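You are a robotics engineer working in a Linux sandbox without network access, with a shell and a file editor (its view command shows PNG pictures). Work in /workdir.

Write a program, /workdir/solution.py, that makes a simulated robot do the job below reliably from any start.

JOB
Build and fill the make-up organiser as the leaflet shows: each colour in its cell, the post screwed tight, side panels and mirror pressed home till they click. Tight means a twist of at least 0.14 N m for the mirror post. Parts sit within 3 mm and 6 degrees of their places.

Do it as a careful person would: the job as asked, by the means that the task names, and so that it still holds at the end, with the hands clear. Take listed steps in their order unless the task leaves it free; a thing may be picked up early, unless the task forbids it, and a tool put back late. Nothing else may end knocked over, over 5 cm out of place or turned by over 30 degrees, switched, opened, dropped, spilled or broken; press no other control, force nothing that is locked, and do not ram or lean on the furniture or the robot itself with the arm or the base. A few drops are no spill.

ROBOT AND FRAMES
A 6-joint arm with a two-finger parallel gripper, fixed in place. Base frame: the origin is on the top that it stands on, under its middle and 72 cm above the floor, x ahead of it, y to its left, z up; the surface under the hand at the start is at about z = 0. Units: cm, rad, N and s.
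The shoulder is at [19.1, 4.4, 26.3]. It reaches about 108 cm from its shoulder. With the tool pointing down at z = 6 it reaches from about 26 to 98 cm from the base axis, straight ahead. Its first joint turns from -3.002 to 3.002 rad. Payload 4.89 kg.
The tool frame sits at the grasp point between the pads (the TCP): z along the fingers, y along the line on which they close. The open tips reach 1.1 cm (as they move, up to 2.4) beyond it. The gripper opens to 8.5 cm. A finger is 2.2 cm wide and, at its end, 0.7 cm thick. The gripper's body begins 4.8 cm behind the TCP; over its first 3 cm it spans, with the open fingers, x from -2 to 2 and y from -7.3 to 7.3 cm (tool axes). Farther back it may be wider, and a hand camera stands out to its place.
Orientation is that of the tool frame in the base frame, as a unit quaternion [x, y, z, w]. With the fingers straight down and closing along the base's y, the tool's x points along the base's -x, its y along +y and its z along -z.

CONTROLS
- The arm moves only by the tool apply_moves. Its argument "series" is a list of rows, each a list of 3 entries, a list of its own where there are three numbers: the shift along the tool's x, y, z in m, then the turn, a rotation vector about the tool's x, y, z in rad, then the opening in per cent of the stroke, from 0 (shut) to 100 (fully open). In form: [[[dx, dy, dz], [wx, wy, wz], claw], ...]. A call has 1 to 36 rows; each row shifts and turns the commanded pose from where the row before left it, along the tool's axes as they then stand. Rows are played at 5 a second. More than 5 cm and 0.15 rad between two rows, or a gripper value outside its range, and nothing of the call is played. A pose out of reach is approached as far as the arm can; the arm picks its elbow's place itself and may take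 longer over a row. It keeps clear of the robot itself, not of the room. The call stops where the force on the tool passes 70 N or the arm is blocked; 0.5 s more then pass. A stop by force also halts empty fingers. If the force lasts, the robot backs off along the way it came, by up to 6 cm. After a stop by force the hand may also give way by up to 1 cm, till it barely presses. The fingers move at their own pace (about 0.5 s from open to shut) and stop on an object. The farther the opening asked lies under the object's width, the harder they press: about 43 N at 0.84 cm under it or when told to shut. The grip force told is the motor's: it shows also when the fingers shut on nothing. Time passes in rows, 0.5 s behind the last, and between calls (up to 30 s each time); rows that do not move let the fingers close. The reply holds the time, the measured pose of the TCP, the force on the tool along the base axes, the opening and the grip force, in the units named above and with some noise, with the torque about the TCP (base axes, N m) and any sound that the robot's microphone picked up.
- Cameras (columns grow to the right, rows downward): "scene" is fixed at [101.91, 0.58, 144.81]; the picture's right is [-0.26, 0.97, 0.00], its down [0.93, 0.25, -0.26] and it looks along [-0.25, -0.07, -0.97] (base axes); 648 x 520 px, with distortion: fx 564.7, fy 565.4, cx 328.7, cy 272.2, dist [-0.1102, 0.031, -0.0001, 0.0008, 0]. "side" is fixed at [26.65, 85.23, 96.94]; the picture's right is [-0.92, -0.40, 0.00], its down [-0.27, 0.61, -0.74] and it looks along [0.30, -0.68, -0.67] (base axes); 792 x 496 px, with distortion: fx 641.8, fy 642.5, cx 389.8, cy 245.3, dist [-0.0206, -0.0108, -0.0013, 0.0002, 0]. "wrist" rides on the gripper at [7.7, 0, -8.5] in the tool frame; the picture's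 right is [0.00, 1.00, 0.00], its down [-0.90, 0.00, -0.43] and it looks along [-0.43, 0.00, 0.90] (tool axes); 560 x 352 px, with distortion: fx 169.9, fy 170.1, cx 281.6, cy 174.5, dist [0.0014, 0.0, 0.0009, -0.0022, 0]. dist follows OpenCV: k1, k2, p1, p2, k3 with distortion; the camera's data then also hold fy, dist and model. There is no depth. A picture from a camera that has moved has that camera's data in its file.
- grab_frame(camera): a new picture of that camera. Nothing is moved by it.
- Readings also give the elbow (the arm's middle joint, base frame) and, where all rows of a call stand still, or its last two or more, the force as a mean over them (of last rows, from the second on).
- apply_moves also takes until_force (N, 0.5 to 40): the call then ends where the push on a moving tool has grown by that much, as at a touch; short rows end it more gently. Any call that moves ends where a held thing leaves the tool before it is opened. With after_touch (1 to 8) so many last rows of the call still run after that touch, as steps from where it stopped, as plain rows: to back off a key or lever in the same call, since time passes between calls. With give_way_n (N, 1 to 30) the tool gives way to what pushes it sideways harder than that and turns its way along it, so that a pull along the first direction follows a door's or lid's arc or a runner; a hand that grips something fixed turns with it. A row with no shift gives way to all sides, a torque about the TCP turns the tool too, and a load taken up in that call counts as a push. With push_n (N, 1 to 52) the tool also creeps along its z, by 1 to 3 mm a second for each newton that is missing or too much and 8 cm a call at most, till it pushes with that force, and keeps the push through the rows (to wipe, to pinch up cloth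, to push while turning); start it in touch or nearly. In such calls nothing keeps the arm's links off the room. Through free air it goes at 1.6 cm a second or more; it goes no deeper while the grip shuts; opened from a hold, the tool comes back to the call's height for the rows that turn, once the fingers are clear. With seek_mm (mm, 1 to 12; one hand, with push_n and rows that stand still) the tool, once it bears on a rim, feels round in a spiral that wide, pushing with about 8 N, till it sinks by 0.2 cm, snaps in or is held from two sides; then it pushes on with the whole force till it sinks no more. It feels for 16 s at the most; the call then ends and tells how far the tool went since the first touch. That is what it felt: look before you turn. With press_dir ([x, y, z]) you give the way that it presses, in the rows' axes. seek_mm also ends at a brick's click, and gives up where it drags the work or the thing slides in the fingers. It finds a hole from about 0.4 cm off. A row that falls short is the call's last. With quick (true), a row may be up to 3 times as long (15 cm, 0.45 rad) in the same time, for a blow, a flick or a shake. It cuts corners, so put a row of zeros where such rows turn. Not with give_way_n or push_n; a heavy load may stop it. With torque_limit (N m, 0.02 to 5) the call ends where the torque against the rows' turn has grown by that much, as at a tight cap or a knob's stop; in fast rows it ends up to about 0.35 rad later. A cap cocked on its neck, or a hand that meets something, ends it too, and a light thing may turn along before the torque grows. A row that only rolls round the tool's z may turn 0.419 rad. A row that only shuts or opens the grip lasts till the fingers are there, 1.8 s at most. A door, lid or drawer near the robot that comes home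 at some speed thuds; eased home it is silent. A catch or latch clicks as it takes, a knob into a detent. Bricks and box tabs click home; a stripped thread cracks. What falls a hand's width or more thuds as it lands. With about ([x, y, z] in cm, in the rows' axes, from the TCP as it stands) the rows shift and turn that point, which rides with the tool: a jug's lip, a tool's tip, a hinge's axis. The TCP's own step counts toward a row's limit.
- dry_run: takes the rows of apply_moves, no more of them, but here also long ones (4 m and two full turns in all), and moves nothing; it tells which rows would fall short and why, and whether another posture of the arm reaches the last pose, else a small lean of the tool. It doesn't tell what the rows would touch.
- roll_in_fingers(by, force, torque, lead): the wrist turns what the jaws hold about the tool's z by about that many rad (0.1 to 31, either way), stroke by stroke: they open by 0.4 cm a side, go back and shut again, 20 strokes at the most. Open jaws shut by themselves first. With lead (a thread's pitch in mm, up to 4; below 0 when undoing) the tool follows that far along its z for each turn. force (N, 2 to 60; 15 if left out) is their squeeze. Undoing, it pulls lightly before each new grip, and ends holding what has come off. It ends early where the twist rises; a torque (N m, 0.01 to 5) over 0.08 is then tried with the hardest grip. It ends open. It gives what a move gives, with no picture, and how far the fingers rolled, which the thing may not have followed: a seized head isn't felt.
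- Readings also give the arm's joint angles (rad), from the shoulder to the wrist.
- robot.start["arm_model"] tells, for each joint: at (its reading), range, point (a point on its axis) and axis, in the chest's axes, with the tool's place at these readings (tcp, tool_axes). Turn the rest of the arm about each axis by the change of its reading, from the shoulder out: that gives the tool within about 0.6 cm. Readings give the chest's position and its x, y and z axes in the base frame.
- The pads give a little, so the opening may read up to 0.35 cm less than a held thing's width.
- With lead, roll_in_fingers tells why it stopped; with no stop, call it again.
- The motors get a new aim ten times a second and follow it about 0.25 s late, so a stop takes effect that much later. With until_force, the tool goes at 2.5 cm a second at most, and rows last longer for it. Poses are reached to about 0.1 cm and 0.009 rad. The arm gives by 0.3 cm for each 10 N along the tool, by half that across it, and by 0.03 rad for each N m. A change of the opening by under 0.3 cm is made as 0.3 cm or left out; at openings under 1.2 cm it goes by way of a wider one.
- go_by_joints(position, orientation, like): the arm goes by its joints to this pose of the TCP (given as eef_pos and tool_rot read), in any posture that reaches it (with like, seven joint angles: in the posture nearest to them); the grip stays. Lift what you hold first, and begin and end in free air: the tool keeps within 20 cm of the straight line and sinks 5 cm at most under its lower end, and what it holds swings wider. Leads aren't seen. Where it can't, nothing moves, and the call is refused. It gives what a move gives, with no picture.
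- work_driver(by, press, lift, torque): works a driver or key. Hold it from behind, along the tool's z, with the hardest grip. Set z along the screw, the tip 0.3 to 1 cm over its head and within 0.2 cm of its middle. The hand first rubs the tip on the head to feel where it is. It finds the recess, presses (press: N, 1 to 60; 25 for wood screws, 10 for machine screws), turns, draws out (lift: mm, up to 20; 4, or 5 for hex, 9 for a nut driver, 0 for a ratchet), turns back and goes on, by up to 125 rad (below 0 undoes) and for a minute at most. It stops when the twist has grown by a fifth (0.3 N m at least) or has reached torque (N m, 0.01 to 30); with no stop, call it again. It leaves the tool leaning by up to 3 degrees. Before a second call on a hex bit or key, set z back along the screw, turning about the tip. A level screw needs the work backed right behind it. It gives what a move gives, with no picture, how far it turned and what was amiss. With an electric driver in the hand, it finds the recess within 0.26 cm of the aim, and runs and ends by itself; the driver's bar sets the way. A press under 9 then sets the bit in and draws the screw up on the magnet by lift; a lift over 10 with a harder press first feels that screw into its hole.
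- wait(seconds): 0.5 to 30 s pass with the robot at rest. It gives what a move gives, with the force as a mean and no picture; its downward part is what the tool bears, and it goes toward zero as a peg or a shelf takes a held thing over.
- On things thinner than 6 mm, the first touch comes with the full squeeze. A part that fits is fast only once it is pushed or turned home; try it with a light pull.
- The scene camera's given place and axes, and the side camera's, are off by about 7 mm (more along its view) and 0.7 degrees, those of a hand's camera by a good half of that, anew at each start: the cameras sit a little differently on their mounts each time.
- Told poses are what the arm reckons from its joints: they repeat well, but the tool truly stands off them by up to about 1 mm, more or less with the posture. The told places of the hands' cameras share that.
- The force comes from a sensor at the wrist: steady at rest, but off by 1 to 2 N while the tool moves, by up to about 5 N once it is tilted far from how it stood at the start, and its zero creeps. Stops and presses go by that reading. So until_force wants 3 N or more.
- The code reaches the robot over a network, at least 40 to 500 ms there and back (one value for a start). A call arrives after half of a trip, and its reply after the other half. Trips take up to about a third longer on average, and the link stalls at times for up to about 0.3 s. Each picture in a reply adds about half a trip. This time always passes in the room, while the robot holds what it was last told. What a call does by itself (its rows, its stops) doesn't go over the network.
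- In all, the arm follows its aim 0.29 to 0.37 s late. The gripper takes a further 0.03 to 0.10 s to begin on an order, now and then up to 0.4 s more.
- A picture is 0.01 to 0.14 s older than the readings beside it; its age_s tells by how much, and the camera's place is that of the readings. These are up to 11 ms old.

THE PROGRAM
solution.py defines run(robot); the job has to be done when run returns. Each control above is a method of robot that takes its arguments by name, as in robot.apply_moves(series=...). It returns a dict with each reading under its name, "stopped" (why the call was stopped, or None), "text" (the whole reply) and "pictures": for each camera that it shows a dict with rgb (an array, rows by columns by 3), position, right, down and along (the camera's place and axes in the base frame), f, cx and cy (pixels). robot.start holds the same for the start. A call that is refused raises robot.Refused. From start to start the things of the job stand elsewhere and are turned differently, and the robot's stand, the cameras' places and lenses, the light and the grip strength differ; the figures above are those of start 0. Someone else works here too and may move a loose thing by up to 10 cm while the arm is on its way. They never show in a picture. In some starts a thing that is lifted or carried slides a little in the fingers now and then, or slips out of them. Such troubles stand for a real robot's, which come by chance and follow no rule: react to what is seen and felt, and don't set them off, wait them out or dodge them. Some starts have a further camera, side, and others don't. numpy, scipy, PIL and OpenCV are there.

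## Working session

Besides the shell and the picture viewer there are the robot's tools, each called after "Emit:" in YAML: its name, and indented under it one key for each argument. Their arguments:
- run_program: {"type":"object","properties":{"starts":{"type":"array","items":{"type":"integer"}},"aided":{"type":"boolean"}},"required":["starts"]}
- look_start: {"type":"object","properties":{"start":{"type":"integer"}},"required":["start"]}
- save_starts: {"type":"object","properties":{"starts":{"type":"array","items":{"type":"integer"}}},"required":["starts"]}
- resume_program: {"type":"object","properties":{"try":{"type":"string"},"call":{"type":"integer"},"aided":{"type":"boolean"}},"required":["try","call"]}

Start 0 reads:
time: 0.0
eef_pos: [33.12, -38.66, 29.15]
tool_rot: [0.0, 1.0, 0.001, 0.0]
contact_force: [0.0, 0.0, 0.0]
wrist_torque: [0.0, 0.0, 0.0]
grip_width: 8.5
finger_force: 0.0
joint angles: [-1.246, -0.016, 0.0, 1.993, 1.974, 1.571, -1.246]
elbow: [6.39, 0.9, 68.79]
chest position: [-0.02, 0.0, 26.31]
chest axes: [[1.0, 0.0002, 0.0], [-0.0002, 1.0, 0.0], [0.0, 0.0, 1.0]]
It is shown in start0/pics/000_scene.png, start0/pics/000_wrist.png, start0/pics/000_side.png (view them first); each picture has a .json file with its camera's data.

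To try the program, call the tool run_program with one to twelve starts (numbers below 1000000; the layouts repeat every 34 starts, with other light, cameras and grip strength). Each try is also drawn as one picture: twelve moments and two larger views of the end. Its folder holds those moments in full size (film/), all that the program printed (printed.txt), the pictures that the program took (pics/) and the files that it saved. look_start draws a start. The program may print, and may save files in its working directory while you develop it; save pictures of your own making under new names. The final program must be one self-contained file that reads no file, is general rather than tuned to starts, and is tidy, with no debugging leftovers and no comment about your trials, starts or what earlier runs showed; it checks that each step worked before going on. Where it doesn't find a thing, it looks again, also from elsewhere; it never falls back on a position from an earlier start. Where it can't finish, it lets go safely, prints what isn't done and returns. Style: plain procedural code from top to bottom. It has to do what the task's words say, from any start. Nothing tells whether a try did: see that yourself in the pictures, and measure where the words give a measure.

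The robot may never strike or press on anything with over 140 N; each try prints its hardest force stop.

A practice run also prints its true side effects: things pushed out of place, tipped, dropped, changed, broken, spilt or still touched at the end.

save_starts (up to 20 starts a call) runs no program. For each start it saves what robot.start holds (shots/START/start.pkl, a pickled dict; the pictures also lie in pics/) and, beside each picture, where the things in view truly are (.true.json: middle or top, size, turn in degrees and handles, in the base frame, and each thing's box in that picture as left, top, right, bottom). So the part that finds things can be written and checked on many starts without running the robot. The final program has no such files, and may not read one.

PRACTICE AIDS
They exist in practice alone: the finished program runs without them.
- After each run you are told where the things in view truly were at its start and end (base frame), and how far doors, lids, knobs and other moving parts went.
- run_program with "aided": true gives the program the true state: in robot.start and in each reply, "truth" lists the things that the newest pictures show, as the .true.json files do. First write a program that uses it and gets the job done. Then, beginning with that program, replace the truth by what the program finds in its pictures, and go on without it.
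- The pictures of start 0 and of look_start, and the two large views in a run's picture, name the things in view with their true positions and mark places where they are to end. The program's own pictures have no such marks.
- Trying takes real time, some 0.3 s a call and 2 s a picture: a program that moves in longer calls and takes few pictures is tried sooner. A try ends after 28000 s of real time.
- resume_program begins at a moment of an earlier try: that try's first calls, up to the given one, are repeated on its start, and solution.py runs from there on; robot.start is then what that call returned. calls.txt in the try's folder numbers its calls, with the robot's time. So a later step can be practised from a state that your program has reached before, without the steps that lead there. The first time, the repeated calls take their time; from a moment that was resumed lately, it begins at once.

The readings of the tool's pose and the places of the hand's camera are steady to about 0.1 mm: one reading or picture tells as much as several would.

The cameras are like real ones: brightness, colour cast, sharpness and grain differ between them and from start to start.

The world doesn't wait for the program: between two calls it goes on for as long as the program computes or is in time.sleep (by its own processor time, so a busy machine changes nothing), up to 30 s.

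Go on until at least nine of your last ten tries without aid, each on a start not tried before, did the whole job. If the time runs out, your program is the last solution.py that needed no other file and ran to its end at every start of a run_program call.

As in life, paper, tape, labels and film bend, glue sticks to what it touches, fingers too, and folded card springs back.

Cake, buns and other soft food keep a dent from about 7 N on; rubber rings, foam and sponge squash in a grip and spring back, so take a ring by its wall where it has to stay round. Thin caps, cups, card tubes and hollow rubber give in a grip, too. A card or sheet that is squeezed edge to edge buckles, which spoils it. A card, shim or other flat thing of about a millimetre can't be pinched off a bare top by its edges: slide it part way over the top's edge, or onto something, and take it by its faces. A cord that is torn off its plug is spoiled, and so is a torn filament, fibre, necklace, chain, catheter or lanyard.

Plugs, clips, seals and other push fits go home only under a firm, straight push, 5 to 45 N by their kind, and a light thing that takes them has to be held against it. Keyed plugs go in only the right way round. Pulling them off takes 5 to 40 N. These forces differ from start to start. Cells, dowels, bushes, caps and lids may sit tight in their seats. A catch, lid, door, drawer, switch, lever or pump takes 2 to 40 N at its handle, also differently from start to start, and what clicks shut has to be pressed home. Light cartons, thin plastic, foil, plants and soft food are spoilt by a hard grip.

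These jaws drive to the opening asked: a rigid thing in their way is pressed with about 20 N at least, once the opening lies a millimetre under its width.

```bash
cd /workdir; ls -laR . | head -50; nproc; free -g; python3 -c "import cv2, numpy, scipy; print(cv2.__version__, numpy.__version__, scipy.__version__)"; for f in start0/pics/*.json; do echo $f; cat $f; echo; done
```

```text
.:
total 16
drwxr-xr-x  4 agent agent 4096 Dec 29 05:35 .
drwxr-xr-x 22 root  root  4096 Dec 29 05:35 ..
drwxr-xr-x  2 agent agent 4096 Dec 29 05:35 pics
drwxr-xr-x  3 agent agent 4096 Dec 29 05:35 start0

./pics:
total 8
drwxr-xr-x 2 agent agent 4096 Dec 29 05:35 .
drwxr-xr-x 4 agent agent 4096 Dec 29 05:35 ..

./start0:
total 12
drwxr-xr-x 3 agent agent 4096 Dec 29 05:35 .
drwxr-xr-x 4 agent agent 4096 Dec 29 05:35 ..
drwxr-xr-x 2 agent agent 4096 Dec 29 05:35 pics

./start0/pics:
total 1340
drwxr-xr-x 2 agent agent   4096 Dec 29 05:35 .
drwxr-xr-x 3 agent agent   4096 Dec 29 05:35 ..
-rw-r--r-- 1 agent agent    273 Jan  1  1970 000_scene.json
-rw-r--r-- 1 agent agent 490512 Jan  1  1970 000_scene.png
-rw-r--r-- 1 agent agent    273 Jan  1  1970 000_side.json
-rw-r--r-- 1 agent agent 551533 Jan  1  1970 000_side.png
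-rw-r--r-- 1 agent agent    268 Jan  1  1970 000_wrist.json
-rw-r--r-- 1 agent agent 305774 Jan  1  1970 000_wrist.png
2
               total        used        free      shared  buff/cache   available
Mem:               3           0           3           0           0           3
Swap:              0           0           0
4.12.0 2.3.5 1.16.1
start0/pics/000_scene.json
{"position": [101.91, 0.58, 144.81], "right": [-0.2564, 0.9666, 0.0], "down": [0.9345, 0.2478, -0.2555], "along": [-0.247, -0.0655, -0.9668], "f": 564.7, "cx": 328.7, "cy": 272.2, "fy": 565.4, "dist": [-0.1102, 0.031, -0.0001, 0.0008, 0], "model": "radial", "age_s": 0.123}
start0/pics/000_side.json
{"position": [26.65, 85.23, 96.94], "right": [-0.916, -0.4012, 0.0], "down": [-0.268, 0.6121, -0.744], "along": [0.2985, -0.6815, -0.6682], "f": 641.8, "cx": 389.8, "cy": 245.3, "fy": 642.5, "dist": [-0.0206, -0.0108, -0.0013, 0.0002, 0], "model": "radial", "age_s": 0.117}
start0/pics/000_wrist.json
{"position": [25.41, -38.71, 37.58], "right": [0.0004, 1.0, 0.0018], "down": [0.9028, -0.0011, 0.4301], "along": [0.4301, 0.0015, -0.9028], "f": 169.9, "cx": 281.6, "cy": 174.5, "fy": 170.1, "dist": [0.0014, 0.0, 0.0009, -0.0022, 0], "model": "radial", "age_s": 0.116}
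```

View /workdir/start0/pics/000_scene.png

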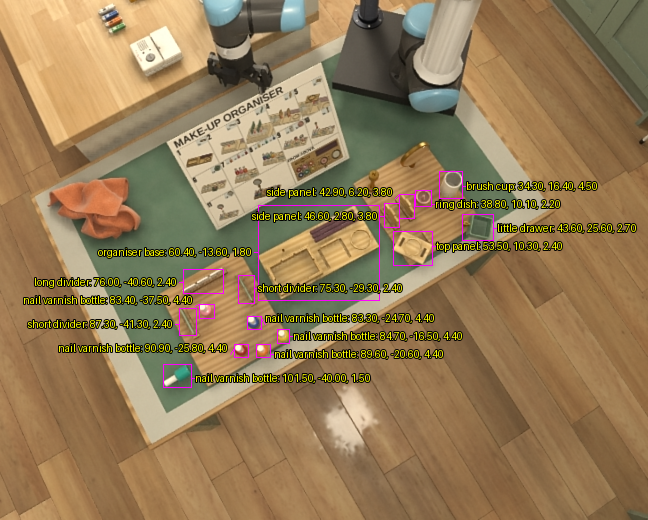

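View /workdir/start0/pics/000_wrist.png

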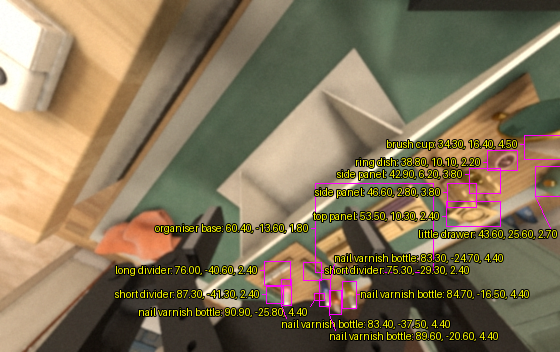

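View /workdir/start0/pics/000_side.png

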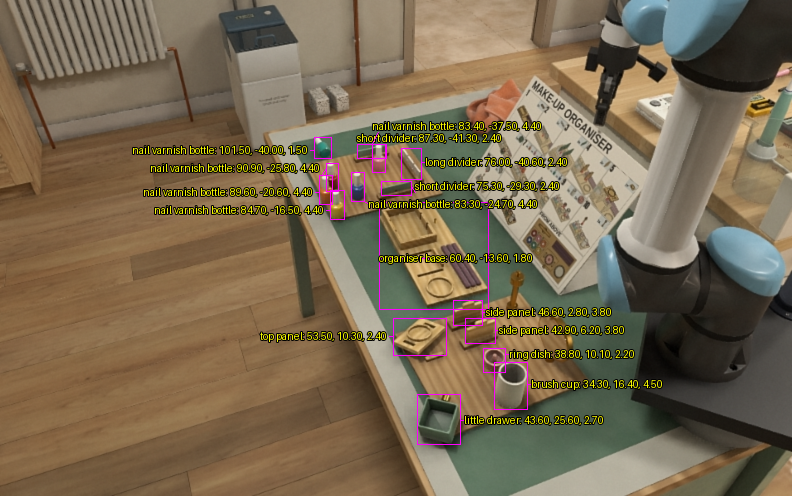

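Emit:
save_starts:
  starts: [0,1,2,3,4,5,6,7,8,9,10,11,12,13,14,15,16,17,18,19]

```text
shots/0: start.pkl, pics/000_scene.true.json, pics/000_wrist.true.json, pics/000_side.true.json
shots/1: start.pkl, pics/000_scene.true.json, pics/000_wrist.true.json, pics/000_side.true.json
shots/2: start.pkl, pics/000_scene.true.json, pics/000_wrist.true.json, pics/000_side.true.json
shots/3: start.pkl, pics/000_scene.true.json, pics/000_wrist.true.json, pics/000_side.true.json
shots/4: start.pkl, pics/000_scene.true.json, pics/000_wrist.true.json, pics/000_side.true.json
shots/5: start.pkl, pics/000_scene.true.json, pics/000_wrist.true.json, pics/000_side.true.json
shots/6: start.pkl, pics/000_scene.true.json, pics/000_wrist.true.json, pics/000_side.true.json
shots/7: start.pkl, pics/000_scene.true.json, pics/000_wrist.true.json, pics/000_side.true.json
shots/8: start.pkl, pics/000_scene.true.json, pics/000_wrist.true.json, pics/000_side.true.json
shots/9: start.pkl, pics/000_scene.true.json, pics/000_wrist.true.json, pics/000_side.true.json
shots/10: start.pkl, pics/000_scene.true.json, pics/000_wrist.true.json, pics/000_side.true.json
shots/11: start.pkl, pics/000_scene.true.json, pics/000_wrist.true.json, pics/000_side.true.json
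shots/12: start.pkl, pics/000_scene.true.json, pics/000_wrist.true.json, pics/000_side.true.json
shots/13: start.pkl, pics/000_scene.true.json, pics/000_wrist.true.json, pics/000_side.true.json
shots/14: start.pkl, pics/000_scene.true.json, pics/000_wrist.true.json, pics/000_side.true.json
shots/15: start.pkl, pics/000_scene.true.json, pics/000_wrist.true.json, pics/000_side.true.json
shots/16: start.pkl, pics/000_scene.true.json, pics/000_wrist.true.json, pics/000_side.true.json
shots/17: start.pkl, pics/000_scene.true.json, pics/000_wrist.true.json, pics/000_side.true.json
shots/18: start.pkl, pics/000_scene.true.json, pics/000_wrist.true.json, pics/000_side.true.json
shots/19: start.pkl, pics/000_scene.true.json, pics/000_wrist.true.json, pics/000_side.true.json
```

Emit:
look_start:
  start: 1

```text
time: 0.0
eef_pos: [47.25, -32.9, 26.49]
tool_rot: [0.0, 1.0, 0.0, 0.0]
contact_force: [0.0, 0.0, 0.0]
wrist_torque: [0.0, 0.0, 0.0]
grip_width: 8.52
finger_force: 0.1
joint angles: [-0.93, 0.143, 0.0, 1.895, 2.039, 1.571, -0.93]
elbow: [10.21, -4.4, 68.41]
chest position: [-0.01, -0.02, 26.31]
chest axes: [[1.0, 0.0002, 0.0], [-0.0002, 1.0, 0.0], [0.0, 0.0, 1.0]]
pictures: runs/002_start1/pics/000_scene.png, runs/002_start1/pics/000_wrist.png, runs/002_start1/pics/000_side.png
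```

```bash
cd /workdir; ls shots/0 shots/0/pics runs/*; cat shots/0/pics/000_scene.true.json; echo; python3 -c "
import pickle
d=pickle.load(open('shots/0/start.pkl','rb'))
for k,v in d.items():
    if k=='pictures':
        for c,p in v.items(): print(c,{a:(b if a!='rgb' else b.shape) for a,b in p.items()})
    else: print(k,v)
"
```

```text
runs/002_start1:
pics

shots/0:
pics
start.pkl

shots/0/pics:
000_scene.json
000_scene.png
000_scene.true.json
000_side.json
000_side.png
000_side.true.json
000_wrist.json
000_wrist.png
000_wrist.true.json
{"time_s": 0.0, "things": [{"name": "organiser base", "centre": [60.4, -13.6, 1.8], "size": [29.6, 13.4, 3.6], "yaw": 133.0, "tilt": 0, "foot_top_z": [0.0, 3.6], "box": [258, 205, 379, 300]}, {"name": "long divider", "centre": [76.0, -40.6, 2.4], "size": [11.6, 0.4, 3.0], "yaw": 135.0, "tilt": 0, "foot_top_z": [0.9, 3.9], "box": [183, 269, 223, 293]}, {"name": "short divider", "centre": [87.3, -41.3, 2.4], "size": [7.8, 0.4, 3.0], "yaw": -135.0, "tilt": 0, "foot_top_z": [0.9, 3.9], "box": [179, 308, 196, 335]}, {"name": "short divider", "centre": [75.3, -29.3, 2.4], "size": [7.8, 0.4, 3.0], "yaw": -135.0, "tilt": 0, "foot_top_z": [0.9, 3.9], "box": [238, 275, 254, 303]}, {"name": "nail varnish bottle", "centre": [90.9, -25.8, 4.4], "size": [3.1, 3.1, 7.0], "yaw": 135.0, "tilt": 0, "foot_top_z": [0.9, 7.9], "box": [234, 344, 248, 357]}, {"name": "nail varnish bottle", "centre": [83.4, -37.5, 4.4], "size": [3.1, 3.1, 7.0], "yaw": 135.0, "tilt": 0, "foot_top_z": [0.9, 7.9], "box": [199, 304, 214, 318]}, {"name": "nail varnish bottle", "centre": [89.6, -20.6, 4.4], "size": [3.1, 3.1, 7.0], "yaw": 48.0, "tilt": 0, "foot_top_z": [0.9, 7.9], "box": [256, 344, 270, 357]}, {"name": "nail varnish bottle", "centre": [83.3, -24.7, 4.4], "size":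 [3.1, 3.1, 7.0], "yaw": 115.0, "tilt": 0, "foot_top_z": [0.9, 7.9], "box": [247, 316, 261, 329]}, {"name": "nail varnish bottle", "centre": [101.5, -40.0, 1.5], "size": [3.1, 3.1, 7.0], "yaw": -133.0, "tilt": 90, "foot_top_z": [-0.3, 3.3], "box": [163, 364, 191, 387]}, {"name": "nail varnish bottle", "centre": [84.7, -16.5, 4.4], "size": [3.1, 3.1, 7.0], "yaw": -138.0, "tilt": 0, "foot_top_z": [0.9, 7.9], "box": [277, 329, 289, 343]}, {"name": "top panel", "centre": [53.5, 10.3, 2.4], "size": [8.8, 5.8, 1.4], "yaw": -105.0, "tilt": 14, "foot_top_z": [0.6, 4.2], "box": [393, 231, 432, 265]}, {"name": "little drawer", "centre": [43.6, 25.6, 2.7], "size": [5.6, 7.4, 3.7], "yaw": 2.0, "tilt": 11, "foot_top_z": [0.0, 5.4], "box": [462, 214, 493, 240]}, {"name": "ring dish", "centre": [38.8, 10.1, 2.2], "size": [4.0, 4.0, 2.6], "yaw": 137.0, "tilt": 0, "foot_top_z": [0.9, 3.5], "box": [415, 190, 431, 206]}, {"name": "brush cup", "centre": [34.3, 16.4, 4.5], "size": [4.8, 4.8, 7.2], "yaw": -47.0, "tilt": 0, "foot_top_z": [0.9, 8.1], "box": [439, 171, 462, 198]}, {"name": "side panel", "centre": [46.6, 2.8, 3.8], "size": [0.6, 5.8, 5.8], "yaw": 137.0, "tilt": 0, "foot_top_z": [0.9, 6.7], "box": [384, 203, 399, 227]}, {"name": "side panel", "centre": [42.9, 6.2, 3.8], "size": [0.6, 5.8, 5.8], "yaw": 137.0, "tilt": 0, "foot_top_z": [0.9, 6.7], "box": [399, 194, 414, 218]}]}
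stopped None
text time: 0.0
eef_pos: [33.12, -38.66, 29.15]
tool_rot: [0.0, 1.0, 0.001, 0.0]
contact_force: [0.0, 0.0, 0.0]
wrist_torque: [0.0, 0.0, 0.0]
grip_width: 8.5
finger_force: 0.0
joint angles: [-1.246, -0.016, 0.0, 1.993, 1.974, 1.571, -1.246]
elbow: [6.39, 0.9, 68.79]
chest position: [-0.02, 0.0, 26.31]
chest axes: [[1.0, 0.0002, 0.0], [-0.0002, 1.0, 0.0], [0.0, 0.0, 1.0]]
time 0.0
eef_pos [33.12, -38.66, 29.15]
tool_rot [0.0, 1.0, 0.001, 0.0]
contact_force [0.0, 0.0, 0.0]
wrist_torque [0.0, 0.0, 0.0]
grip_width 8.5
finger_force 0.0
joint angles [-1.246, -0.016, 0.0, 1.993, 1.974, 1.571, -1.246]
elbow [6.39, 0.9, 68.79]
chest position [-0.02, 0.0, 26.31]
chest axes [[1.0, 0.0002, 0.0], [-0.0002, 1.0, 0.0], [0.0, 0.0, 1.0]]
scene {'position': array([101.91,   0.58, 144.81]), 'right': array([-0.2564,  0.9666,  0.    ]), 'down': array([ 0.9345,  0.2478, -0.2555]), 'along': array([-0.247 , -0.0655, -0.9668]), 'f': 564.7, 'cx': 328.7, 'cy': 272.2, 'fy': 565.4, 'dist': array([-1.102e-01,  3.100e-02, -1.000e-04,  8.000e-04,  0.000e+00]), 'model': 'radial', 'age_s': 0.123, 'rgb': (520, 648, 3)}
wrist {'position': array([ 25.41, -38.71,  37.58]), 'right': array([4.0e-04, 1.0e+00, 1.8e-03]), 'down': array([ 0.9028, -0.0011,  0.4301]), 'along': array([ 0.4301,  0.0015, -0.9028]), 'f': 169.9, 'cx': 281.6, 'cy': 174.5, 'fy': 170.1, 'dist': array([ 0.0014,  0.    ,  0.0009, -0.0022,  0.    ]), 'model': 'radial', 'age_s': 0.116, 'rgb': (352, 560, 3)}
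side {'position': array([26.65, 85.23, 96.94]), 'right': array([-0.916 , -0.4012,  0.    ]), 'down': array([-0.268 ,  0.6121, -0.744 ]), 'along': array([ 0.2985, -0.6815, -0.6682]), 'f': 641.8, 'cx': 389.8, 'cy': 245.3, 'fy': 642.5, 'dist': array([-0.0206, -0.0108, -0.0013,  0.0002,  0.    ]), 'model': 'radial', 'age_s': 0.117, 'rgb': (496, 792, 3)}
arm_model {'at': [-1.24669, -0.01658, 0.0, 1.99247, 1.97484, 1.57097, -1.24651], 'range': [[-2.96706, 2.96706], [-1.65806, 1.95477], [0.0, 0.0], [0.03491, 2.86234], [-1.15192, 4.76475], [-2.96706, 2.96706], [-3.05433, 3.05433]], 'point': [[6.0, 0.0, 0.0], [19.08, 4.39, 0.0], [19.08, 4.39, 0.0], [6.44, 0.89, 42.5], [17.91, -33.26, 27.05], [29.95, -29.22, 27.05], [33.13, -38.69, 17.04]], 'axis': [[0.0, 0.0, 1.0], [0.9479, 0.3184, 0.0], [0.0, 0.0, 0.0], [0.9479, 0.3184, 0.0], [-0.9479, -0.3184, 0.0], [-0.3184, 0.9479, 0.0011], [-0.0006, 0.001, -1.0]], 'slides': [False, False, False, False, False, False, False], 'tcp': [33.12, -38.67, 2.83], 'tool_axes': [[-1.0, 0.0002, 0.0006], [0.0002, 1.0, 0.001], [-0.0006, 0.001, -1.0]]}
```

View /workdir/runs/002_start1/pics/000_scene.png

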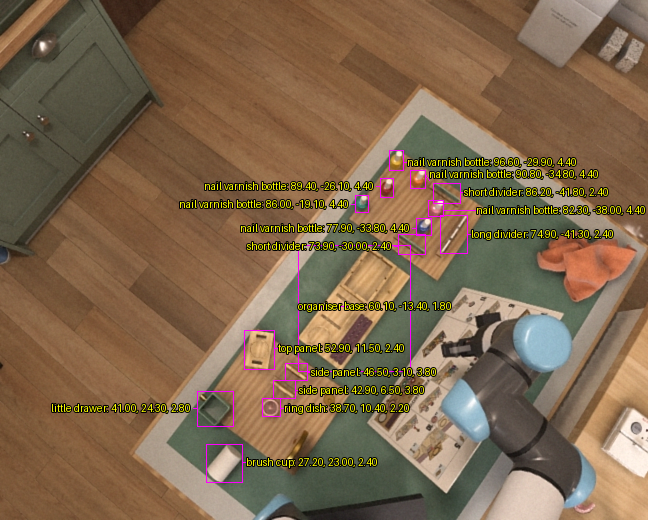

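View /workdir/runs/002_start1/pics/000_side.png

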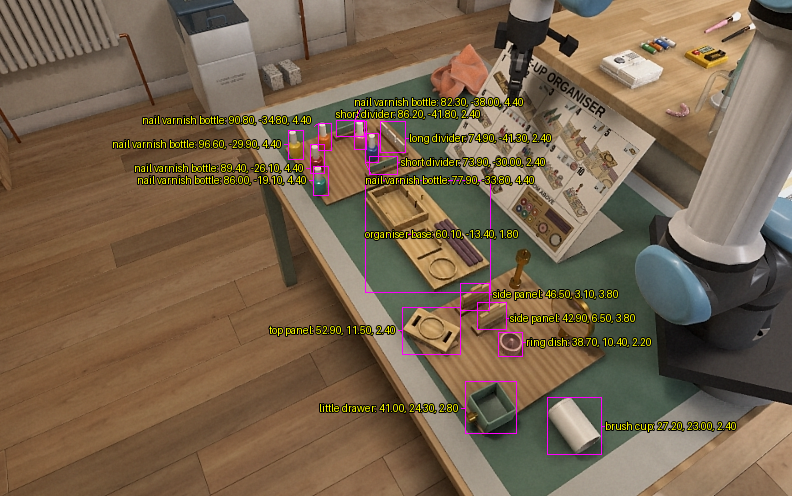

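Emit:
save_starts:
  starts: [20,21,22,23,24,25,26,27,28,29,30,31,32,33]

```text
start 20: the simulator could not run this start; take another
shots/21: start.pkl, pics/000_scene.true.json, pics/000_wrist.true.json, pics/000_side.true.json
shots/22: start.pkl, pics/000_scene.true.json, pics/000_wrist.true.json, pics/000_side.true.json
shots/23: start.pkl, pics/000_scene.true.json, pics/000_wrist.true.json, pics/000_side.true.json
shots/24: start.pkl, pics/000_scene.true.json, pics/000_wrist.true.json, pics/000_side.true.json
shots/25: start.pkl, pics/000_scene.true.json, pics/000_wrist.true.json, pics/000_side.true.json
shots/26: start.pkl, pics/000_scene.true.json, pics/000_wrist.true.json, pics/000_side.true.json
shots/27: start.pkl, pics/000_scene.true.json, pics/000_wrist.true.json, pics/000_side.true.json
shots/28: start.pkl, pics/000_scene.true.json, pics/000_wrist.true.json, pics/000_side.true.json
shots/29: start.pkl, pics/000_scene.true.json, pics/000_wrist.true.json, pics/000_side.true.json
shots/30: start.pkl, pics/000_scene.true.json, pics/000_wrist.true.json, pics/000_side.true.json
shots/31: start.pkl, pics/000_scene.true.json, pics/000_wrist.true.json, pics/000_side.true.json
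shots/32: start.pkl, pics/000_scene.true.json, pics/000_wrist.true.json, pics/000_side.true.json
shots/33: start.pkl, pics/000_scene.true.json, pics/000_wrist.true.json, pics/000_side.true.json
```

```bash
cd /workdir; cat > dump.py <<'E'
import json,glob,pickle,sys,os
for s in map(int,sys.argv[1:]):
    d=pickle.load(open(f'shots/{s}/start.pkl','rb'))
    th={}
    for f in glob.glob(f'shots/{s}/pics/*.true.json'):
        for t in json.load(open(f))['things']:
            th[(t['name'],tuple(t['centre']))]=t
    print('== start',s,d['eef_pos'],list(d['pictures']),d['pictures']['scene']['position'], d['pictures']['scene']['rgb'].shape, d['pictures']['wrist']['rgb'].shape,d['pictures']['wrist']['f'])
    for k in sorted(th):
        t=th[k]; print('  ',t['name'],t['centre'],t['size'],t['yaw'],t['tilt'],{a:b for a,b in t.items() if a not in('name','centre','size','yaw','tilt','box')})
E
python3 dump.py 0 1 2 3 4 5 6 7
```

```text
== start 0 [33.12, -38.66, 29.15] ['scene', 'wrist', 'side'] [101.91   0.58 144.81] (520, 648, 3) (352, 560, 3) 169.9
   brush cup [34.3, 16.4, 4.5] [4.8, 4.8, 7.2] -47.0 0 {'foot_top_z': [0.9, 8.1]}
   little drawer [43.6, 25.6, 2.7] [5.6, 7.4, 3.7] 2.0 11 {'foot_top_z': [0.0, 5.4]}
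   long divider [76.0, -40.6, 2.4] [11.6, 0.4, 3.0] 135.0 0 {'foot_top_z': [0.9, 3.9]}
   nail varnish bottle [83.3, -24.7, 4.4] [3.1, 3.1, 7.0] 115.0 0 {'foot_top_z': [0.9, 7.9]}
   nail varnish bottle [83.4, -37.5, 4.4] [3.1, 3.1, 7.0] 135.0 0 {'foot_top_z': [0.9, 7.9]}
   nail varnish bottle [84.7, -16.5, 4.4] [3.1, 3.1, 7.0] -138.0 0 {'foot_top_z': [0.9, 7.9]}
   nail varnish bottle [89.6, -20.6, 4.4] [3.1, 3.1, 7.0] 48.0 0 {'foot_top_z': [0.9, 7.9]}
   nail varnish bottle [90.9, -25.8, 4.4] [3.1, 3.1, 7.0] 135.0 0 {'foot_top_z': [0.9, 7.9]}
   nail varnish bottle [101.5, -40.0, 1.5] [3.1, 3.1, 7.0] -133.0 90 {'foot_top_z': [-0.3, 3.3]}
   organiser base [60.4, -13.6, 1.8] [29.6, 13.4, 3.6] 133.0 0 {'foot_top_z': [0.0, 3.6]}
   ring dish [38.8, 10.1, 2.2] [4.0, 4.0, 2.6] 137.0 0 {'foot_top_z': [0.9, 3.5]}
   short divider [75.3, -29.3, 2.4] [7.8, 0.4, 3.0] -135.0 0 {'foot_top_z': [0.9, 3.9]}
   short divider [87.3, -41.3, 2.4] [7.8, 0.4, 3.0] -135.0 0 {'foot_top_z': [0.9, 3.9]}
   side panel [42.9, 6.2, 3.8] [0.6, 5.8, 5.8] 137.0 0 {'foot_top_z': [0.9, 6.7]}
   side panel [46.6, 2.8, 3.8] [0.6, 5.8, 5.8] 137.0 0 {'foot_top_z': [0.9, 6.7]}
   top panel [53.5, 10.3, 2.4] [8.8, 5.8, 1.4] -105.0 14 {'foot_top_z': [0.6, 4.2]}
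== start 1 [47.25, -32.9, 26.49] ['scene', 'wrist', 'side'] [ 49.66  -2.76 112.18] (520, 648, 3) (352, 560, 3) 169.9
   brush cup [27.2, 23.0, 2.4] [4.8, 4.8, 7.2] 42.0 90 {'foot_top_z': [-1.0, 5.7]}
   little drawer [41.0, 24.3, 2.8] [5.6, 7.4, 3.7] 133.0 0 {'foot_top_z': [0.9, 4.6]}
   long divider [74.9, -41.3, 2.4] [11.6, 0.4, 3.0] 136.0 0 {'foot_top_z': [0.9, 3.9]}
   nail varnish bottle [77.9, -33.8, 4.4] [3.1, 3.1, 7.0] 136.0 0 {'foot_top_z': [0.9, 7.9]}
   nail varnish bottle [82.3, -38.0, 4.4] [3.1, 3.1, 7.0] 136.0 0 {'foot_top_z': [0.9, 7.9]}
   nail varnish bottle [86.0, -19.1, 4.4] [3.1, 3.1, 7.0] -24.0 0 {'foot_top_z': [0.9, 7.9]}
   nail varnish bottle [89.4, -26.1, 4.4] [3.1, 3.1, 7.0] 136.0 0 {'foot_top_z': [0.9, 7.9]}
   nail varnish bottle [90.8, -34.8, 4.4] [3.1, 3.1, 7.0] 98.0 0 {'foot_top_z': [0.9, 7.9]}
   nail varnish bottle [96.6, -29.9, 4.4] [3.1, 3.1, 7.0] 86.0 0 {'foot_top_z': [0.9, 7.9]}
   organiser base [60.1, -13.4, 1.8] [29.6, 13.4, 3.6] 135.0 0 {'foot_top_z': [0.0, 3.6]}
   ring dish [38.7, 10.4, 2.2] [4.0, 4.0, 2.6] 137.0 0 {'foot_top_z': [0.9, 3.5]}
   short divider [73.9, -30.0, 2.4] [7.8, 0.4, 3.0] -134.0 0 {'foot_top_z': [0.9, 3.9]}
   short divider [86.2, -41.8, 2.4] [7.8, 0.4, 3.0] -134.0 0 {'foot_top_z': [0.9, 3.9]}
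   side panel [42.9, 6.5, 3.8] [0.6, 5.8, 5.8] 137.0 0 {'foot_top_z': [0.9, 6.7]}
   side panel [46.5, 3.1, 3.8] [0.6, 5.8, 5.8] 137.0 0 {'foot_top_z': [0.9, 6.7]}
   top panel [52.9, 11.5, 2.4] [8.8, 5.8, 1.4] -16.0 0 {'foot_top_z': [1.7, 3.1]}
== start 2 [55.9, -32.48, 29.39] ['scene', 'wrist', 'side'] [ 77.18  13.25 106.03] (520, 648, 3) (352, 560, 3) 169.9
   brush cup [35.5, 17.0, 4.5] [4.8, 4.8, 7.2] 136.0 0 {'foot_top_z': [0.9, 8.1]}
   little drawer [49.5, 26.7, 2.8] [5.6, 7.4, 3.7] 141.0 0 {'foot_top_z': [0.9, 4.6]}
   long divider [79.6, -36.1, 2.4] [11.6, 0.4, 3.0] 135.0 0 {'foot_top_z': [0.9, 3.9]}
   nail varnish bottle [82.8, -28.7, 4.4] [3.1, 3.1, 7.0] 135.0 0 {'foot_top_z': [0.9, 7.9]}
   nail varnish bottle [86.8, -17.7, 4.4] [3.1, 3.1, 7.0] 135.0 0 {'foot_top_z': [0.9, 7.9]}
   nail varnish bottle [87.0, -32.9, 4.4] [3.1, 3.1, 7.0] 135.0 0 {'foot_top_z': [0.9, 7.9]}
   nail varnish bottle [88.1, -23.7, 4.4] [3.1, 3.1, 7.0] -79.0 0 {'foot_top_z': [0.9, 7.9]}
   nail varnish bottle [91.0, -15.0, 4.4] [3.1, 3.1, 7.0] 122.0 0 {'foot_top_z': [0.9, 7.9]}
   nail varnish bottle [94.5, -21.3, 4.4] [3.1, 3.1, 7.0] 135.0 0 {'foot_top_z': [0.9, 7.9]}
   organiser base [63.6, -9.9, 1.8] [29.6, 13.4, 3.6] 135.0 0 {'foot_top_z': [0.0, 3.6]}
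   ring dish [42.4, 13.7, 2.2] [4.0, 4.0, 2.6] 136.0 0 {'foot_top_z': [0.9, 3.5]}
   short divider [78.9, -24.7, 2.4] [7.8, 0.4, 3.0] -135.0 0 {'foot_top_z': [0.9, 3.9]}
   short divider [90.9, -36.9, 2.4] [7.8, 0.4, 3.0] -135.0 0 {'foot_top_z': [0.9, 3.9]}
   side panel [46.5, 9.7, 3.8] [0.6, 5.8, 5.8] 136.0 0 {'foot_top_z': [0.9, 6.7]}
   side panel [50.1, 6.2, 3.8] [0.6, 5.8, 5.8] 136.0 0 {'foot_top_z': [0.9, 6.7]}
   top panel [57.0, 20.3, 1.5] [8.8, 5.8, 1.4] 113.0 10 {'foot_top_z': [0.0, 2.9]}
== start 3 [45.05, -4.32, 25.31] ['scene', 'wrist', 'side'] [ 81.18  16.09 112.68] (520, 648, 3) (352, 560, 3) 169.9
   brush cup [27.2, 21.7, 2.4] [4.8, 4.8, 7.2] 44.0 90 {'foot_top_z': [-1.0, 5.7]}
   little drawer [39.4, 26.3, 2.7] [5.6, 7.4, 3.7] 109.0 12 {'foot_top_z': [0.0, 5.4]}
   long divider [75.7, -40.6, 2.4] [11.6, 0.4, 3.0] 136.0 0 {'foot_top_z': [0.9, 3.9]}
   nail varnish bottle [81.7, -19.6, 4.4] [3.1, 3.1, 7.0] -89.0 0 {'foot_top_z': [0.9, 7.9]}
   nail varnish bottle [83.1, -37.3, 4.4] [3.1, 3.1, 7.0] 136.0 0 {'foot_top_z': [0.9, 7.9]}
   nail varnish bottle [88.8, -33.1, 4.4] [3.1, 3.1, 7.0] 11.0 0 {'foot_top_z': [0.9, 7.9]}
   nail varnish bottle [90.3, -25.5, 4.4] [3.1, 3.1, 7.0] 136.0 0 {'foot_top_z': [0.9, 7.9]}
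   nail varnish bottle [93.5, -36.0, 4.4] [3.1, 3.1, 7.0] 26.0 0 {'foot_top_z': [0.9, 7.9]}
   nail varnish bottle [98.0, -28.8, 4.4] [3.1, 3.1, 7.0] 31.0 0 {'foot_top_z': [0.9, 7.9]}
   organiser base [60.1, -13.4, 1.8] [29.6, 13.4, 3.6] 135.0 0 {'foot_top_z': [0.0, 3.6]}
   ring dish [39.0, 10.6, 2.2] [4.0, 4.0, 2.6] 135.0 0 {'foot_top_z': [0.9, 3.5]}
   short divider [74.8, -29.3, 2.4] [7.8, 0.4, 3.0] -134.0 0 {'foot_top_z': [0.9, 3.9]}
   short divider [87.0, -41.2, 2.4] [7.8, 0.4, 3.0] -134.0 0 {'foot_top_z': [0.9, 3.9]}
   side panel [43.1, 6.6, 3.8] [0.6, 5.8, 5.8] 135.0 0 {'foot_top_z': [0.9, 6.7]}
   side panel [46.6, 3.0, 3.8] [0.6, 5.8, 5.8] 135.0 0 {'foot_top_z': [0.9, 6.7]}
   top panel [51.3, 16.2, 2.1] [8.8, 5.8, 1.4] 11.0 15 {'foot_top_z': [0.0, 4.1]}
== start 4 [45.88, -3.82, 25.93] ['scene', 'wrist', 'side'] [ 82.96   3.98 109.1 ] (520, 648, 3) (352, 560, 3) 169.9
   brush cup [35.5, 16.8, 4.5] [4.8, 4.8, 7.2] -127.0 0 {'foot_top_z': [0.9, 8.1]}
   little drawer [42.2, 22.3, 2.8] [5.6, 7.4, 3.7] -42.0 0 {'foot_top_z': [0.9, 4.6]}
   long divider [75.4, -39.7, 2.4] [11.6, 0.4, 3.0] 130.0 0 {'foot_top_z': [0.9, 3.9]}
   nail varnish bottle [79.2, -32.6, 4.4] [3.1, 3.1, 7.0] 130.0 0 {'foot_top_z': [0.9, 7.9]}
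   nail varnish bottle [80.3, -22.2, 4.4] [3.1, 3.1, 7.0] 69.0 0 {'foot_top_z': [0.9, 7.9]}
   nail varnish bottle [83.1, -37.3, 4.4] [3.1, 3.1, 7.0] 130.0 0 {'foot_top_z': [0.9, 7.9]}
   nail varnish bottle [90.3, -19.8, 4.4] [3.1, 3.1, 7.0] 43.0 0 {'foot_top_z': [0.9, 7.9]}
   nail varnish bottle [91.5, -26.3, 4.4] [3.1, 3.1, 7.0] 130.0 0 {'foot_top_z': [0.9, 7.9]}
   nail varnish bottle [95.9, -36.2, 4.4] [3.1, 3.1, 7.0] 107.0 0 {'foot_top_z': [0.9, 7.9]}
   organiser base [60.1, -13.4, 1.8] [29.6, 13.4, 3.6] 135.0 0 {'foot_top_z': [0.0, 3.6]}
   ring dish [39.1, 11.1, 2.2] [4.0, 4.0, 2.6] 135.0 0 {'foot_top_z': [0.9, 3.5]}
   short divider [75.7, -28.4, 2.4] [7.8, 0.4, 3.0] -140.0 0 {'foot_top_z': [0.9, 3.9]}
   short divider [86.6, -41.5, 2.4] [7.8, 0.4, 3.0] -140.0 0 {'foot_top_z': [0.9, 3.9]}
   side panel [43.1, 7.1, 3.8] [0.6, 5.8, 5.8] 135.0 0 {'foot_top_z': [0.9, 6.7]}
   side panel [46.7, 3.5, 3.8] [0.6, 5.8, 5.8] 135.0 0 {'foot_top_z': [0.9, 6.7]}
   top panel [54.7, 14.4, 1.9] [8.8, 5.8, 1.4] -110.0 14 {'foot_top_z': [0.0, 3.8]}
== start 5 [46.57, 31.4, 24.98] ['scene', 'wrist', 'side'] [ 89.29  14.67 105.23] (520, 648, 3) (352, 560, 3) 169.9
   brush cup [33.9, 17.5, 4.5] [4.8, 4.8, 7.2] -127.0 0 {'foot_top_z': [0.9, 8.1]}
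   little drawer [47.0, 25.1, 2.4] [5.6, 7.4, 3.7] 153.0 14 {'foot_top_z': [-0.4, 5.3]}
   long divider [76.0, -40.6, 2.4] [11.6, 0.4, 3.0] 135.0 0 {'foot_top_z': [0.9, 3.9]}
   nail varnish bottle [76.8, -15.0, 1.5] [3.1, 3.1, 7.0] -136.0 90 {'foot_top_z': [-0.6, 3.7]}
   nail varnish bottle [82.7, -24.7, 4.4] [3.1, 3.1, 7.0] -175.0 0 {'foot_top_z': [0.9, 7.9]}
   nail varnish bottle [83.4, -37.5, 4.4] [3.1, 3.1, 7.0] 135.0 0 {'foot_top_z': [0.9, 7.9]}
   nail varnish bottle [89.2, -20.3, 4.4] [3.1, 3.1, 7.0] -165.0 0 {'foot_top_z': [0.9, 7.9]}
   nail varnish bottle [90.9, -25.8, 4.4] [3.1, 3.1, 7.0] 135.0 0 {'foot_top_z': [0.9, 7.9]}
   nail varnish bottle [94.0, -35.8, 4.4] [3.1, 3.1, 7.0] -48.0 0 {'foot_top_z': [0.9, 7.9]}
   organiser base [60.1, -13.4, 1.8] [29.6, 13.4, 3.6] 135.0 0 {'foot_top_z': [0.0, 3.6]}
   ring dish [39.1, 11.1, 2.2] [4.0, 4.0, 2.6] 135.0 0 {'foot_top_z': [0.9, 3.5]}
   short divider [75.3, -29.3, 2.4] [7.8, 0.4, 3.0] -135.0 0 {'foot_top_z': [0.9, 3.9]}
   short divider [87.3, -41.3, 2.4] [7.8, 0.4, 3.0] -135.0 0 {'foot_top_z': [0.9, 3.9]}
   side panel [43.1, 7.1, 3.8] [0.6, 5.8, 5.8] 135.0 0 {'foot_top_z': [0.9, 6.7]}
   side panel [46.7, 3.5, 3.8] [0.6, 5.8, 5.8] 135.0 0 {'foot_top_z': [0.9, 6.7]}
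   top panel [57.9, 11.0, 1.7] [8.8, 5.8, 1.4] -3.0 11 {'foot_top_z': [0.0, 3.4]}
== start 6 [53.1, 24.28, 33.81] ['scene', 'wrist', 'side'] [ 81.6   22.29 108.1 ] (520, 648, 3) (352, 560, 3) 169.9
   brush cup [32.2, 14.5, 4.5] [4.8, 4.8, 7.2] 135.0 0 {'foot_top_z': [0.9, 8.1]}
   little drawer [41.1, 30.1, 2.3] [5.6, 7.4, 3.7] -179.0 16 {'foot_top_z': [-0.5, 5.1]}
   long divider [76.0, -40.7, 2.4] [11.6, 0.4, 3.0] 135.0 0 {'foot_top_z': [0.9, 3.9]}
   nail varnish bottle [83.4, -37.5, 4.4] [3.1, 3.1, 7.0] 135.0 0 {'foot_top_z': [0.9, 7.9]}
   nail varnish bottle [83.9, -23.1, 4.4] [3.1, 3.1, 7.0] -76.0 0 {'foot_top_z': [0.9, 7.9]}
   nail varnish bottle [86.1, -30.5, 4.4] [3.1, 3.1, 7.0] 135.0 0 {'foot_top_z': [0.9, 7.9]}
   nail varnish bottle [88.0, -19.7, 4.4] [3.1, 3.1, 7.0] -54.0 0 {'foot_top_z': [0.9, 7.9]}
   nail varnish bottle [90.9, -25.8, 4.4] [3.1, 3.1, 7.0] 135.0 0 {'foot_top_z': [0.9, 7.9]}
   nail varnish bottle [94.9, -35.5, 4.4] [3.1, 3.1, 7.0] -88.0 0 {'foot_top_z': [0.9, 7.9]}
   organiser base [60.1, -13.4, 1.8] [29.6, 13.4, 3.6] 135.0 0 {'foot_top_z': [0.0, 3.6]}
   ring dish [39.1, 11.1, 2.2] [4.0, 4.0, 2.6] 135.0 0 {'foot_top_z': [0.9, 3.5]}
   short divider [75.3, -29.3, 2.4] [7.8, 0.4, 3.0] -135.0 0 {'foot_top_z': [0.9, 3.9]}
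   short divider [87.3, -41.4, 2.4] [7.8, 0.4, 3.0] -135.0 0 {'foot_top_z': [0.9, 3.9]}
   side panel [43.1, 7.1, 3.8] [0.6, 5.8, 5.8] 135.0 0 {'foot_top_z': [0.9, 6.7]}
   side panel [46.7, 3.5, 3.8] [0.6, 5.8, 5.8] 135.0 0 {'foot_top_z': [0.9, 6.7]}
   top panel [59.2, 10.2, 1.5] [8.8, 5.8, 1.4] 104.0 8 {'foot_top_z': [0.0, 2.9]}
== start 7 [26.54, -38.13, 26.22] ['scene', 'wrist', 'side'] [ 77.77   8.48 118.65] (520, 648, 3) (352, 560, 3) 169.9
   brush cup [33.5, 22.3, 4.1] [4.8, 4.8, 7.2] 108.0 17 {'foot_top_z': [-0.3, 8.5]}
   little drawer [46.9, 22.1, 2.8] [5.6, 7.4, 3.7] -159.0 0 {'foot_top_z': [0.9, 4.6]}
   long divider [76.0, -40.7, 2.4] [11.6, 0.4, 3.0] 135.0 0 {'foot_top_z': [0.9, 3.9]}
   nail varnish bottle [77.5, -13.7, 1.5] [3.1, 3.1, 7.0] -135.0 90 {'foot_top_z': [-0.3, 3.3]}
   nail varnish bottle [79.2, -33.2, 4.4] [3.1, 3.1, 7.0] 135.0 0 {'foot_top_z': [0.9, 7.9]}
   nail varnish bottle [83.4, -37.5, 4.4] [3.1, 3.1, 7.0] 135.0 0 {'foot_top_z': [0.9, 7.9]}
   nail varnish bottle [83.7, -28.6, 4.4] [3.1, 3.1, 7.0] 49.0 0 {'foot_top_z': [0.9, 7.9]}
   nail varnish bottle [90.9, -25.8, 4.4] [3.1, 3.1, 7.0] 135.0 0 {'foot_top_z': [0.9, 7.9]}
   nail varnish bottle [98.6, -30.2, 4.4] [3.1, 3.1, 7.0] -56.0 0 {'foot_top_z': [0.9, 7.9]}
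   organiser base [61.1, -14.7, 1.8] [29.6, 13.4, 3.6] 134.0 0 {'foot_top_z': [0.0, 3.6]}
   ring dish [38.8, 10.3, 2.2] [4.0, 4.0, 2.6] 136.0 0 {'foot_top_z': [0.9, 3.5]}
   short divider [75.3, -29.3, 2.4] [7.8, 0.4, 3.0] -135.0 0 {'foot_top_z': [0.9, 3.9]}
   short divider [87.3, -41.4, 2.4] [7.8, 0.4, 3.0] -135.0 0 {'foot_top_z': [0.9, 3.9]}
   side panel [42.9, 6.4, 3.8] [0.6, 5.8, 5.8] 136.0 0 {'foot_top_z': [0.9, 6.7]}
   side panel [46.5, 2.9, 3.8] [0.6, 5.8, 5.8] 136.0 0 {'foot_top_z': [0.9, 6.7]}
   top panel [58.1, 10.8, 1.6] [8.8, 5.8, 1.4] -99.0 0 {'foot_top_z': [0.9, 2.3]}
```

```bash
cd /workdir; cat > dump2.py <<'E'
import json,glob,pickle,sys,os,numpy as np
for s in range(34):
    if not os.path.exists(f'shots/{s}/start.pkl'): continue
    d=pickle.load(open(f'shots/{s}/start.pkl','rb'))
    th={}
    for f in glob.glob(f'shots/{s}/pics/*.true.json'):
        for t in json.load(open(f))['things']:
            th[(t['name'],tuple(t['centre']))]=t
    out=f'{s:2d} eef{np.round(d["eef_pos"]).astype(int)} cam{np.round(d["pictures"]["scene"]["position"]).astype(int)} n={len(th)}'
    for k in sorted(th):
        t=th[k]
        if t['name']=='organiser base': out+=f" base{t['centre'][:2]}{t['yaw']:.0f}"
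        elif t['tilt']>0 : out+=f" | {t['name'].split()[-1]}{t['centre']} y{t['yaw']:.0f} t{t['tilt']}"
        elif t['name'] not in ('brush cup','little drawer','long divider','nail varnish bottle','ring dish','short divider','side panel','top panel'): out+=' NEW '+str(t)
    print(out)
E
python3 dump2.py
python3 - <<'E'
import cv2,numpy as np,os
ims=[]
for s in range(34):
    p=f'/workdir/shots/{s}/pics/000_scene.png'
    if os.path.exists(p):
        im=cv2.imread(p); cv2.putText(im,str(s),(10,40),0,1.3,(255,255,255),3); ims.append(im)
for k in range(0,len(ims),12):
    g=ims[k:k+12]
    while len(g)<12: g.append(np.zeros_like(ims[0]))
    cv2.imwrite(f'/tmp/m{k//12}.png',cv2.resize(np.vstack([np.hstack(g[i*4:i*4+4]) for i in range(3)]),None,fx=.75,fy=.75,interpolation=cv2.INTER_AREA))
E
```

```text
 0 eef[ 33 -39  29] cam[102   1 145] n=16 | drawer[43.6, 25.6, 2.7] y2 t11 | bottle[101.5, -40.0, 1.5] y-133 t90 base[60.4, -13.6]133 | panel[53.5, 10.3, 2.4] y-105 t14
 1 eef[ 47 -33  26] cam[ 50  -3 112] n=16 | cup[27.2, 23.0, 2.4] y42 t90 base[60.1, -13.4]135
 2 eef[ 56 -32  29] cam[ 77  13 106] n=16 base[63.6, -9.9]135 | panel[57.0, 20.3, 1.5] y113 t10
 3 eef[45 -4 25] cam[ 81  16 113] n=16 | cup[27.2, 21.7, 2.4] y44 t90 | drawer[39.4, 26.3, 2.7] y109 t12 base[60.1, -13.4]135 | panel[51.3, 16.2, 2.1] y11 t15
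 4 eef[46 -4 26] cam[ 83   4 109] n=16 base[60.1, -13.4]135 | panel[54.7, 14.4, 1.9] y-110 t14
 5 eef[47 31 25] cam[ 89  15 105] n=16 | drawer[47.0, 25.1, 2.4] y153 t14 | bottle[76.8, -15.0, 1.5] y-136 t90 base[60.1, -13.4]135 | panel[57.9, 11.0, 1.7] y-3 t11
 6 eef[53 24 34] cam[ 82  22 108] n=16 | drawer[41.1, 30.1, 2.3] y-179 t16 base[60.1, -13.4]135 | panel[59.2, 10.2, 1.5] y104 t8
 7 eef[ 27 -38  26] cam[ 78   8 119] n=16 | cup[33.5, 22.3, 4.1] y108 t17 | bottle[77.5, -13.7, 1.5] y-135 t90 base[61.1, -14.7]134
 8 eef[ 59 -14  29] cam[ 80  24 104] n=16 base[60.1, -13.4]135 | panel[59.1, 11.0, 1.5] y-81 t17
 9 eef[62  1 26] cam[ 83  10 111] n=16 base[60.1, -13.4]135
10 eef[ 47 -13  30] cam[ 79   3 112] n=16 | drawer[44.5, 26.4, 2.7] y-108 t12 | bottle[100.3, -23.9, 1.6] y135 t90 base[60.1, -13.4]135
11 eef[ 43 -15  26] cam[ 77  25 110] n=16 | drawer[41.4, 31.1, 2.4] y97 t11 base[56.6, -9.9]135 | panel[51.4, 15.9, 2.2] y100 t16
12 eef[-16 -76  25] cam[ 57 -69 110] n=16 | bottle[37.9, -95.6, 1.5] y180 t90 base[28.1, -47.7]89 | panel[43.4, -19.8, 2.0] y24 t15
13 eef[54 -9 35] cam[ 81  16 110] n=16 base[60.1, -13.4]135 | panel[56.5, 8.3, 1.7] y114 t12
14 eef[ 28 -39  28] cam[ 79 -13 110] n=16 | bottle[88.6, -11.2, 1.5] y131 t90 base[60.1, -13.4]135 | panel[54.2, 11.0, 2.3] y20 t14
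15 eef[ 51 -28  34] cam[ 90   3 115] n=16 | bottle[81.2, -10.1, 1.5] y-133 t90 base[63.6, -9.9]135 | panel[56.8, 16.2, 2.3] y61 t10
16 eef[ 42 -39  34] cam[ 79   3 112] n=16 | bottle[98.4, -43.0, 1.5] y45 t90 base[60.1, -13.4]135 | panel[58.0, 9.7, 1.6] y-6 t11
17 eef[50 -4 31] cam[ 93  -5 111] n=16 | cup[53.5, 24.7, 2.4] y-49 t90 | drawer[39.0, 27.0, 2.6] y-76 t13 base[60.1, -13.4]135 | panel[59.7, 11.6, 1.4] y13 t10
18 eef[ 34 -36  25] cam[ 92   8 109] n=16 base[60.1, -13.4]135 | panel[54.3, 15.4, 1.8] y-114 t13
19 eef[49  8 30] cam[ 92  22 146] n=16 base[63.6, -9.9]135 | panel[58.5, 13.2, 2.0] y-125 t14
21 eef[56 10 30] cam[ 88  -6 110] n=16 | bottle[78.7, -14.1, 1.6] y-126 t90 base[60.1, -13.4]135 | panel[55.5, 10.2, 1.8] y-52 t14
22 eef[58 21 27] cam[ 90  -6 107] n=16 | bottle[105.1, -26.7, 1.2] y170 t119 base[60.1, -13.4]135 | panel[55.6, 15.7, 1.4] y122 t11
23 eef[ 55 -29  31] cam[ 81  20 104] n=16 | bottle[84.2, -6.6, 1.5] y41 t90 base[63.6, -9.9]135 | panel[59.0, 19.0, 1.7] y111 t14
24 eef[ 45 -21  29] cam[ 89   9 111] n=16 | drawer[44.6, 26.5, 2.6] y76 t14 base[60.1, -13.4]135 | panel[59.5, 10.8, 1.4] y142 t10
25 eef[ 41 -27  31] cam[ 77   5 110] n=16 | drawer[35.8, 22.6, 2.7] y70 t10 base[61.0, -14.1]135 | panel[53.2, 14.2, 2.4] y-38 t16
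26 eef[ 57 -29  27] cam[ 83   4 111] n=16 | drawer[44.4, 26.6, 2.6] y-63 t11 | bottle[105.0, -35.2, 1.5] y46 t90 base[60.1, -13.4]135 | panel[56.6, 13.2, 1.7] y139 t17
27 eef[36 27 25] cam[ 79  27 108] n=16 | bottle[108.1, -31.8, 1.5] y45 t90 base[64.2, -10.6]136 | panel[58.6, 13.1, 2.0] y38 t14
28 eef[46 10 25] cam[ 91  -7 107] n=16 | drawer[38.0, 26.5, 2.5] y133 t13 base[60.1, -13.4]135 | panel[50.3, 13.9, 2.4] y30 t12
29 eef[50 26 32] cam[ 77   7 113] n=16 base[60.1, -13.4]135 | panel[58.5, 12.3, 1.5] y92 t10
30 eef[ 39 -33  31] cam[ 79  -4 112] n=16 | cup[27.8, 23.4, 2.4] y-132 t90 | drawer[45.4, 25.7, 2.6] y-8 t10 base[60.1, -13.4]135
31 eef[47 11 27] cam[ 94  -5 108] n=16 | bottle[81.9, -11.7, 1.5] y42 t90 base[60.1, -13.4]135 | panel[53.5, 10.6, 2.4] y-176 t14
32 eef[44 23 33] cam[ 81  11 112] n=16 | bottle[77.3, -14.7, 1.5] y-140 t90 | bottle[102.7, -38.7, 1.6] y41 t90 base[60.1, -13.8]136 | panel[56.3, 8.7, 1.7] y-55 t12
33 eef[ 38 -23  33] cam[ 86   2 110] n=16 | bottle[75.9, -20.6, 3.7] y126 t26 | bottle[101.1, -22.6, 1.2] y-110 t120 base[60.1, -13.4]135 | panel[54.6, 16.3, 1.7] y-103 t11
```

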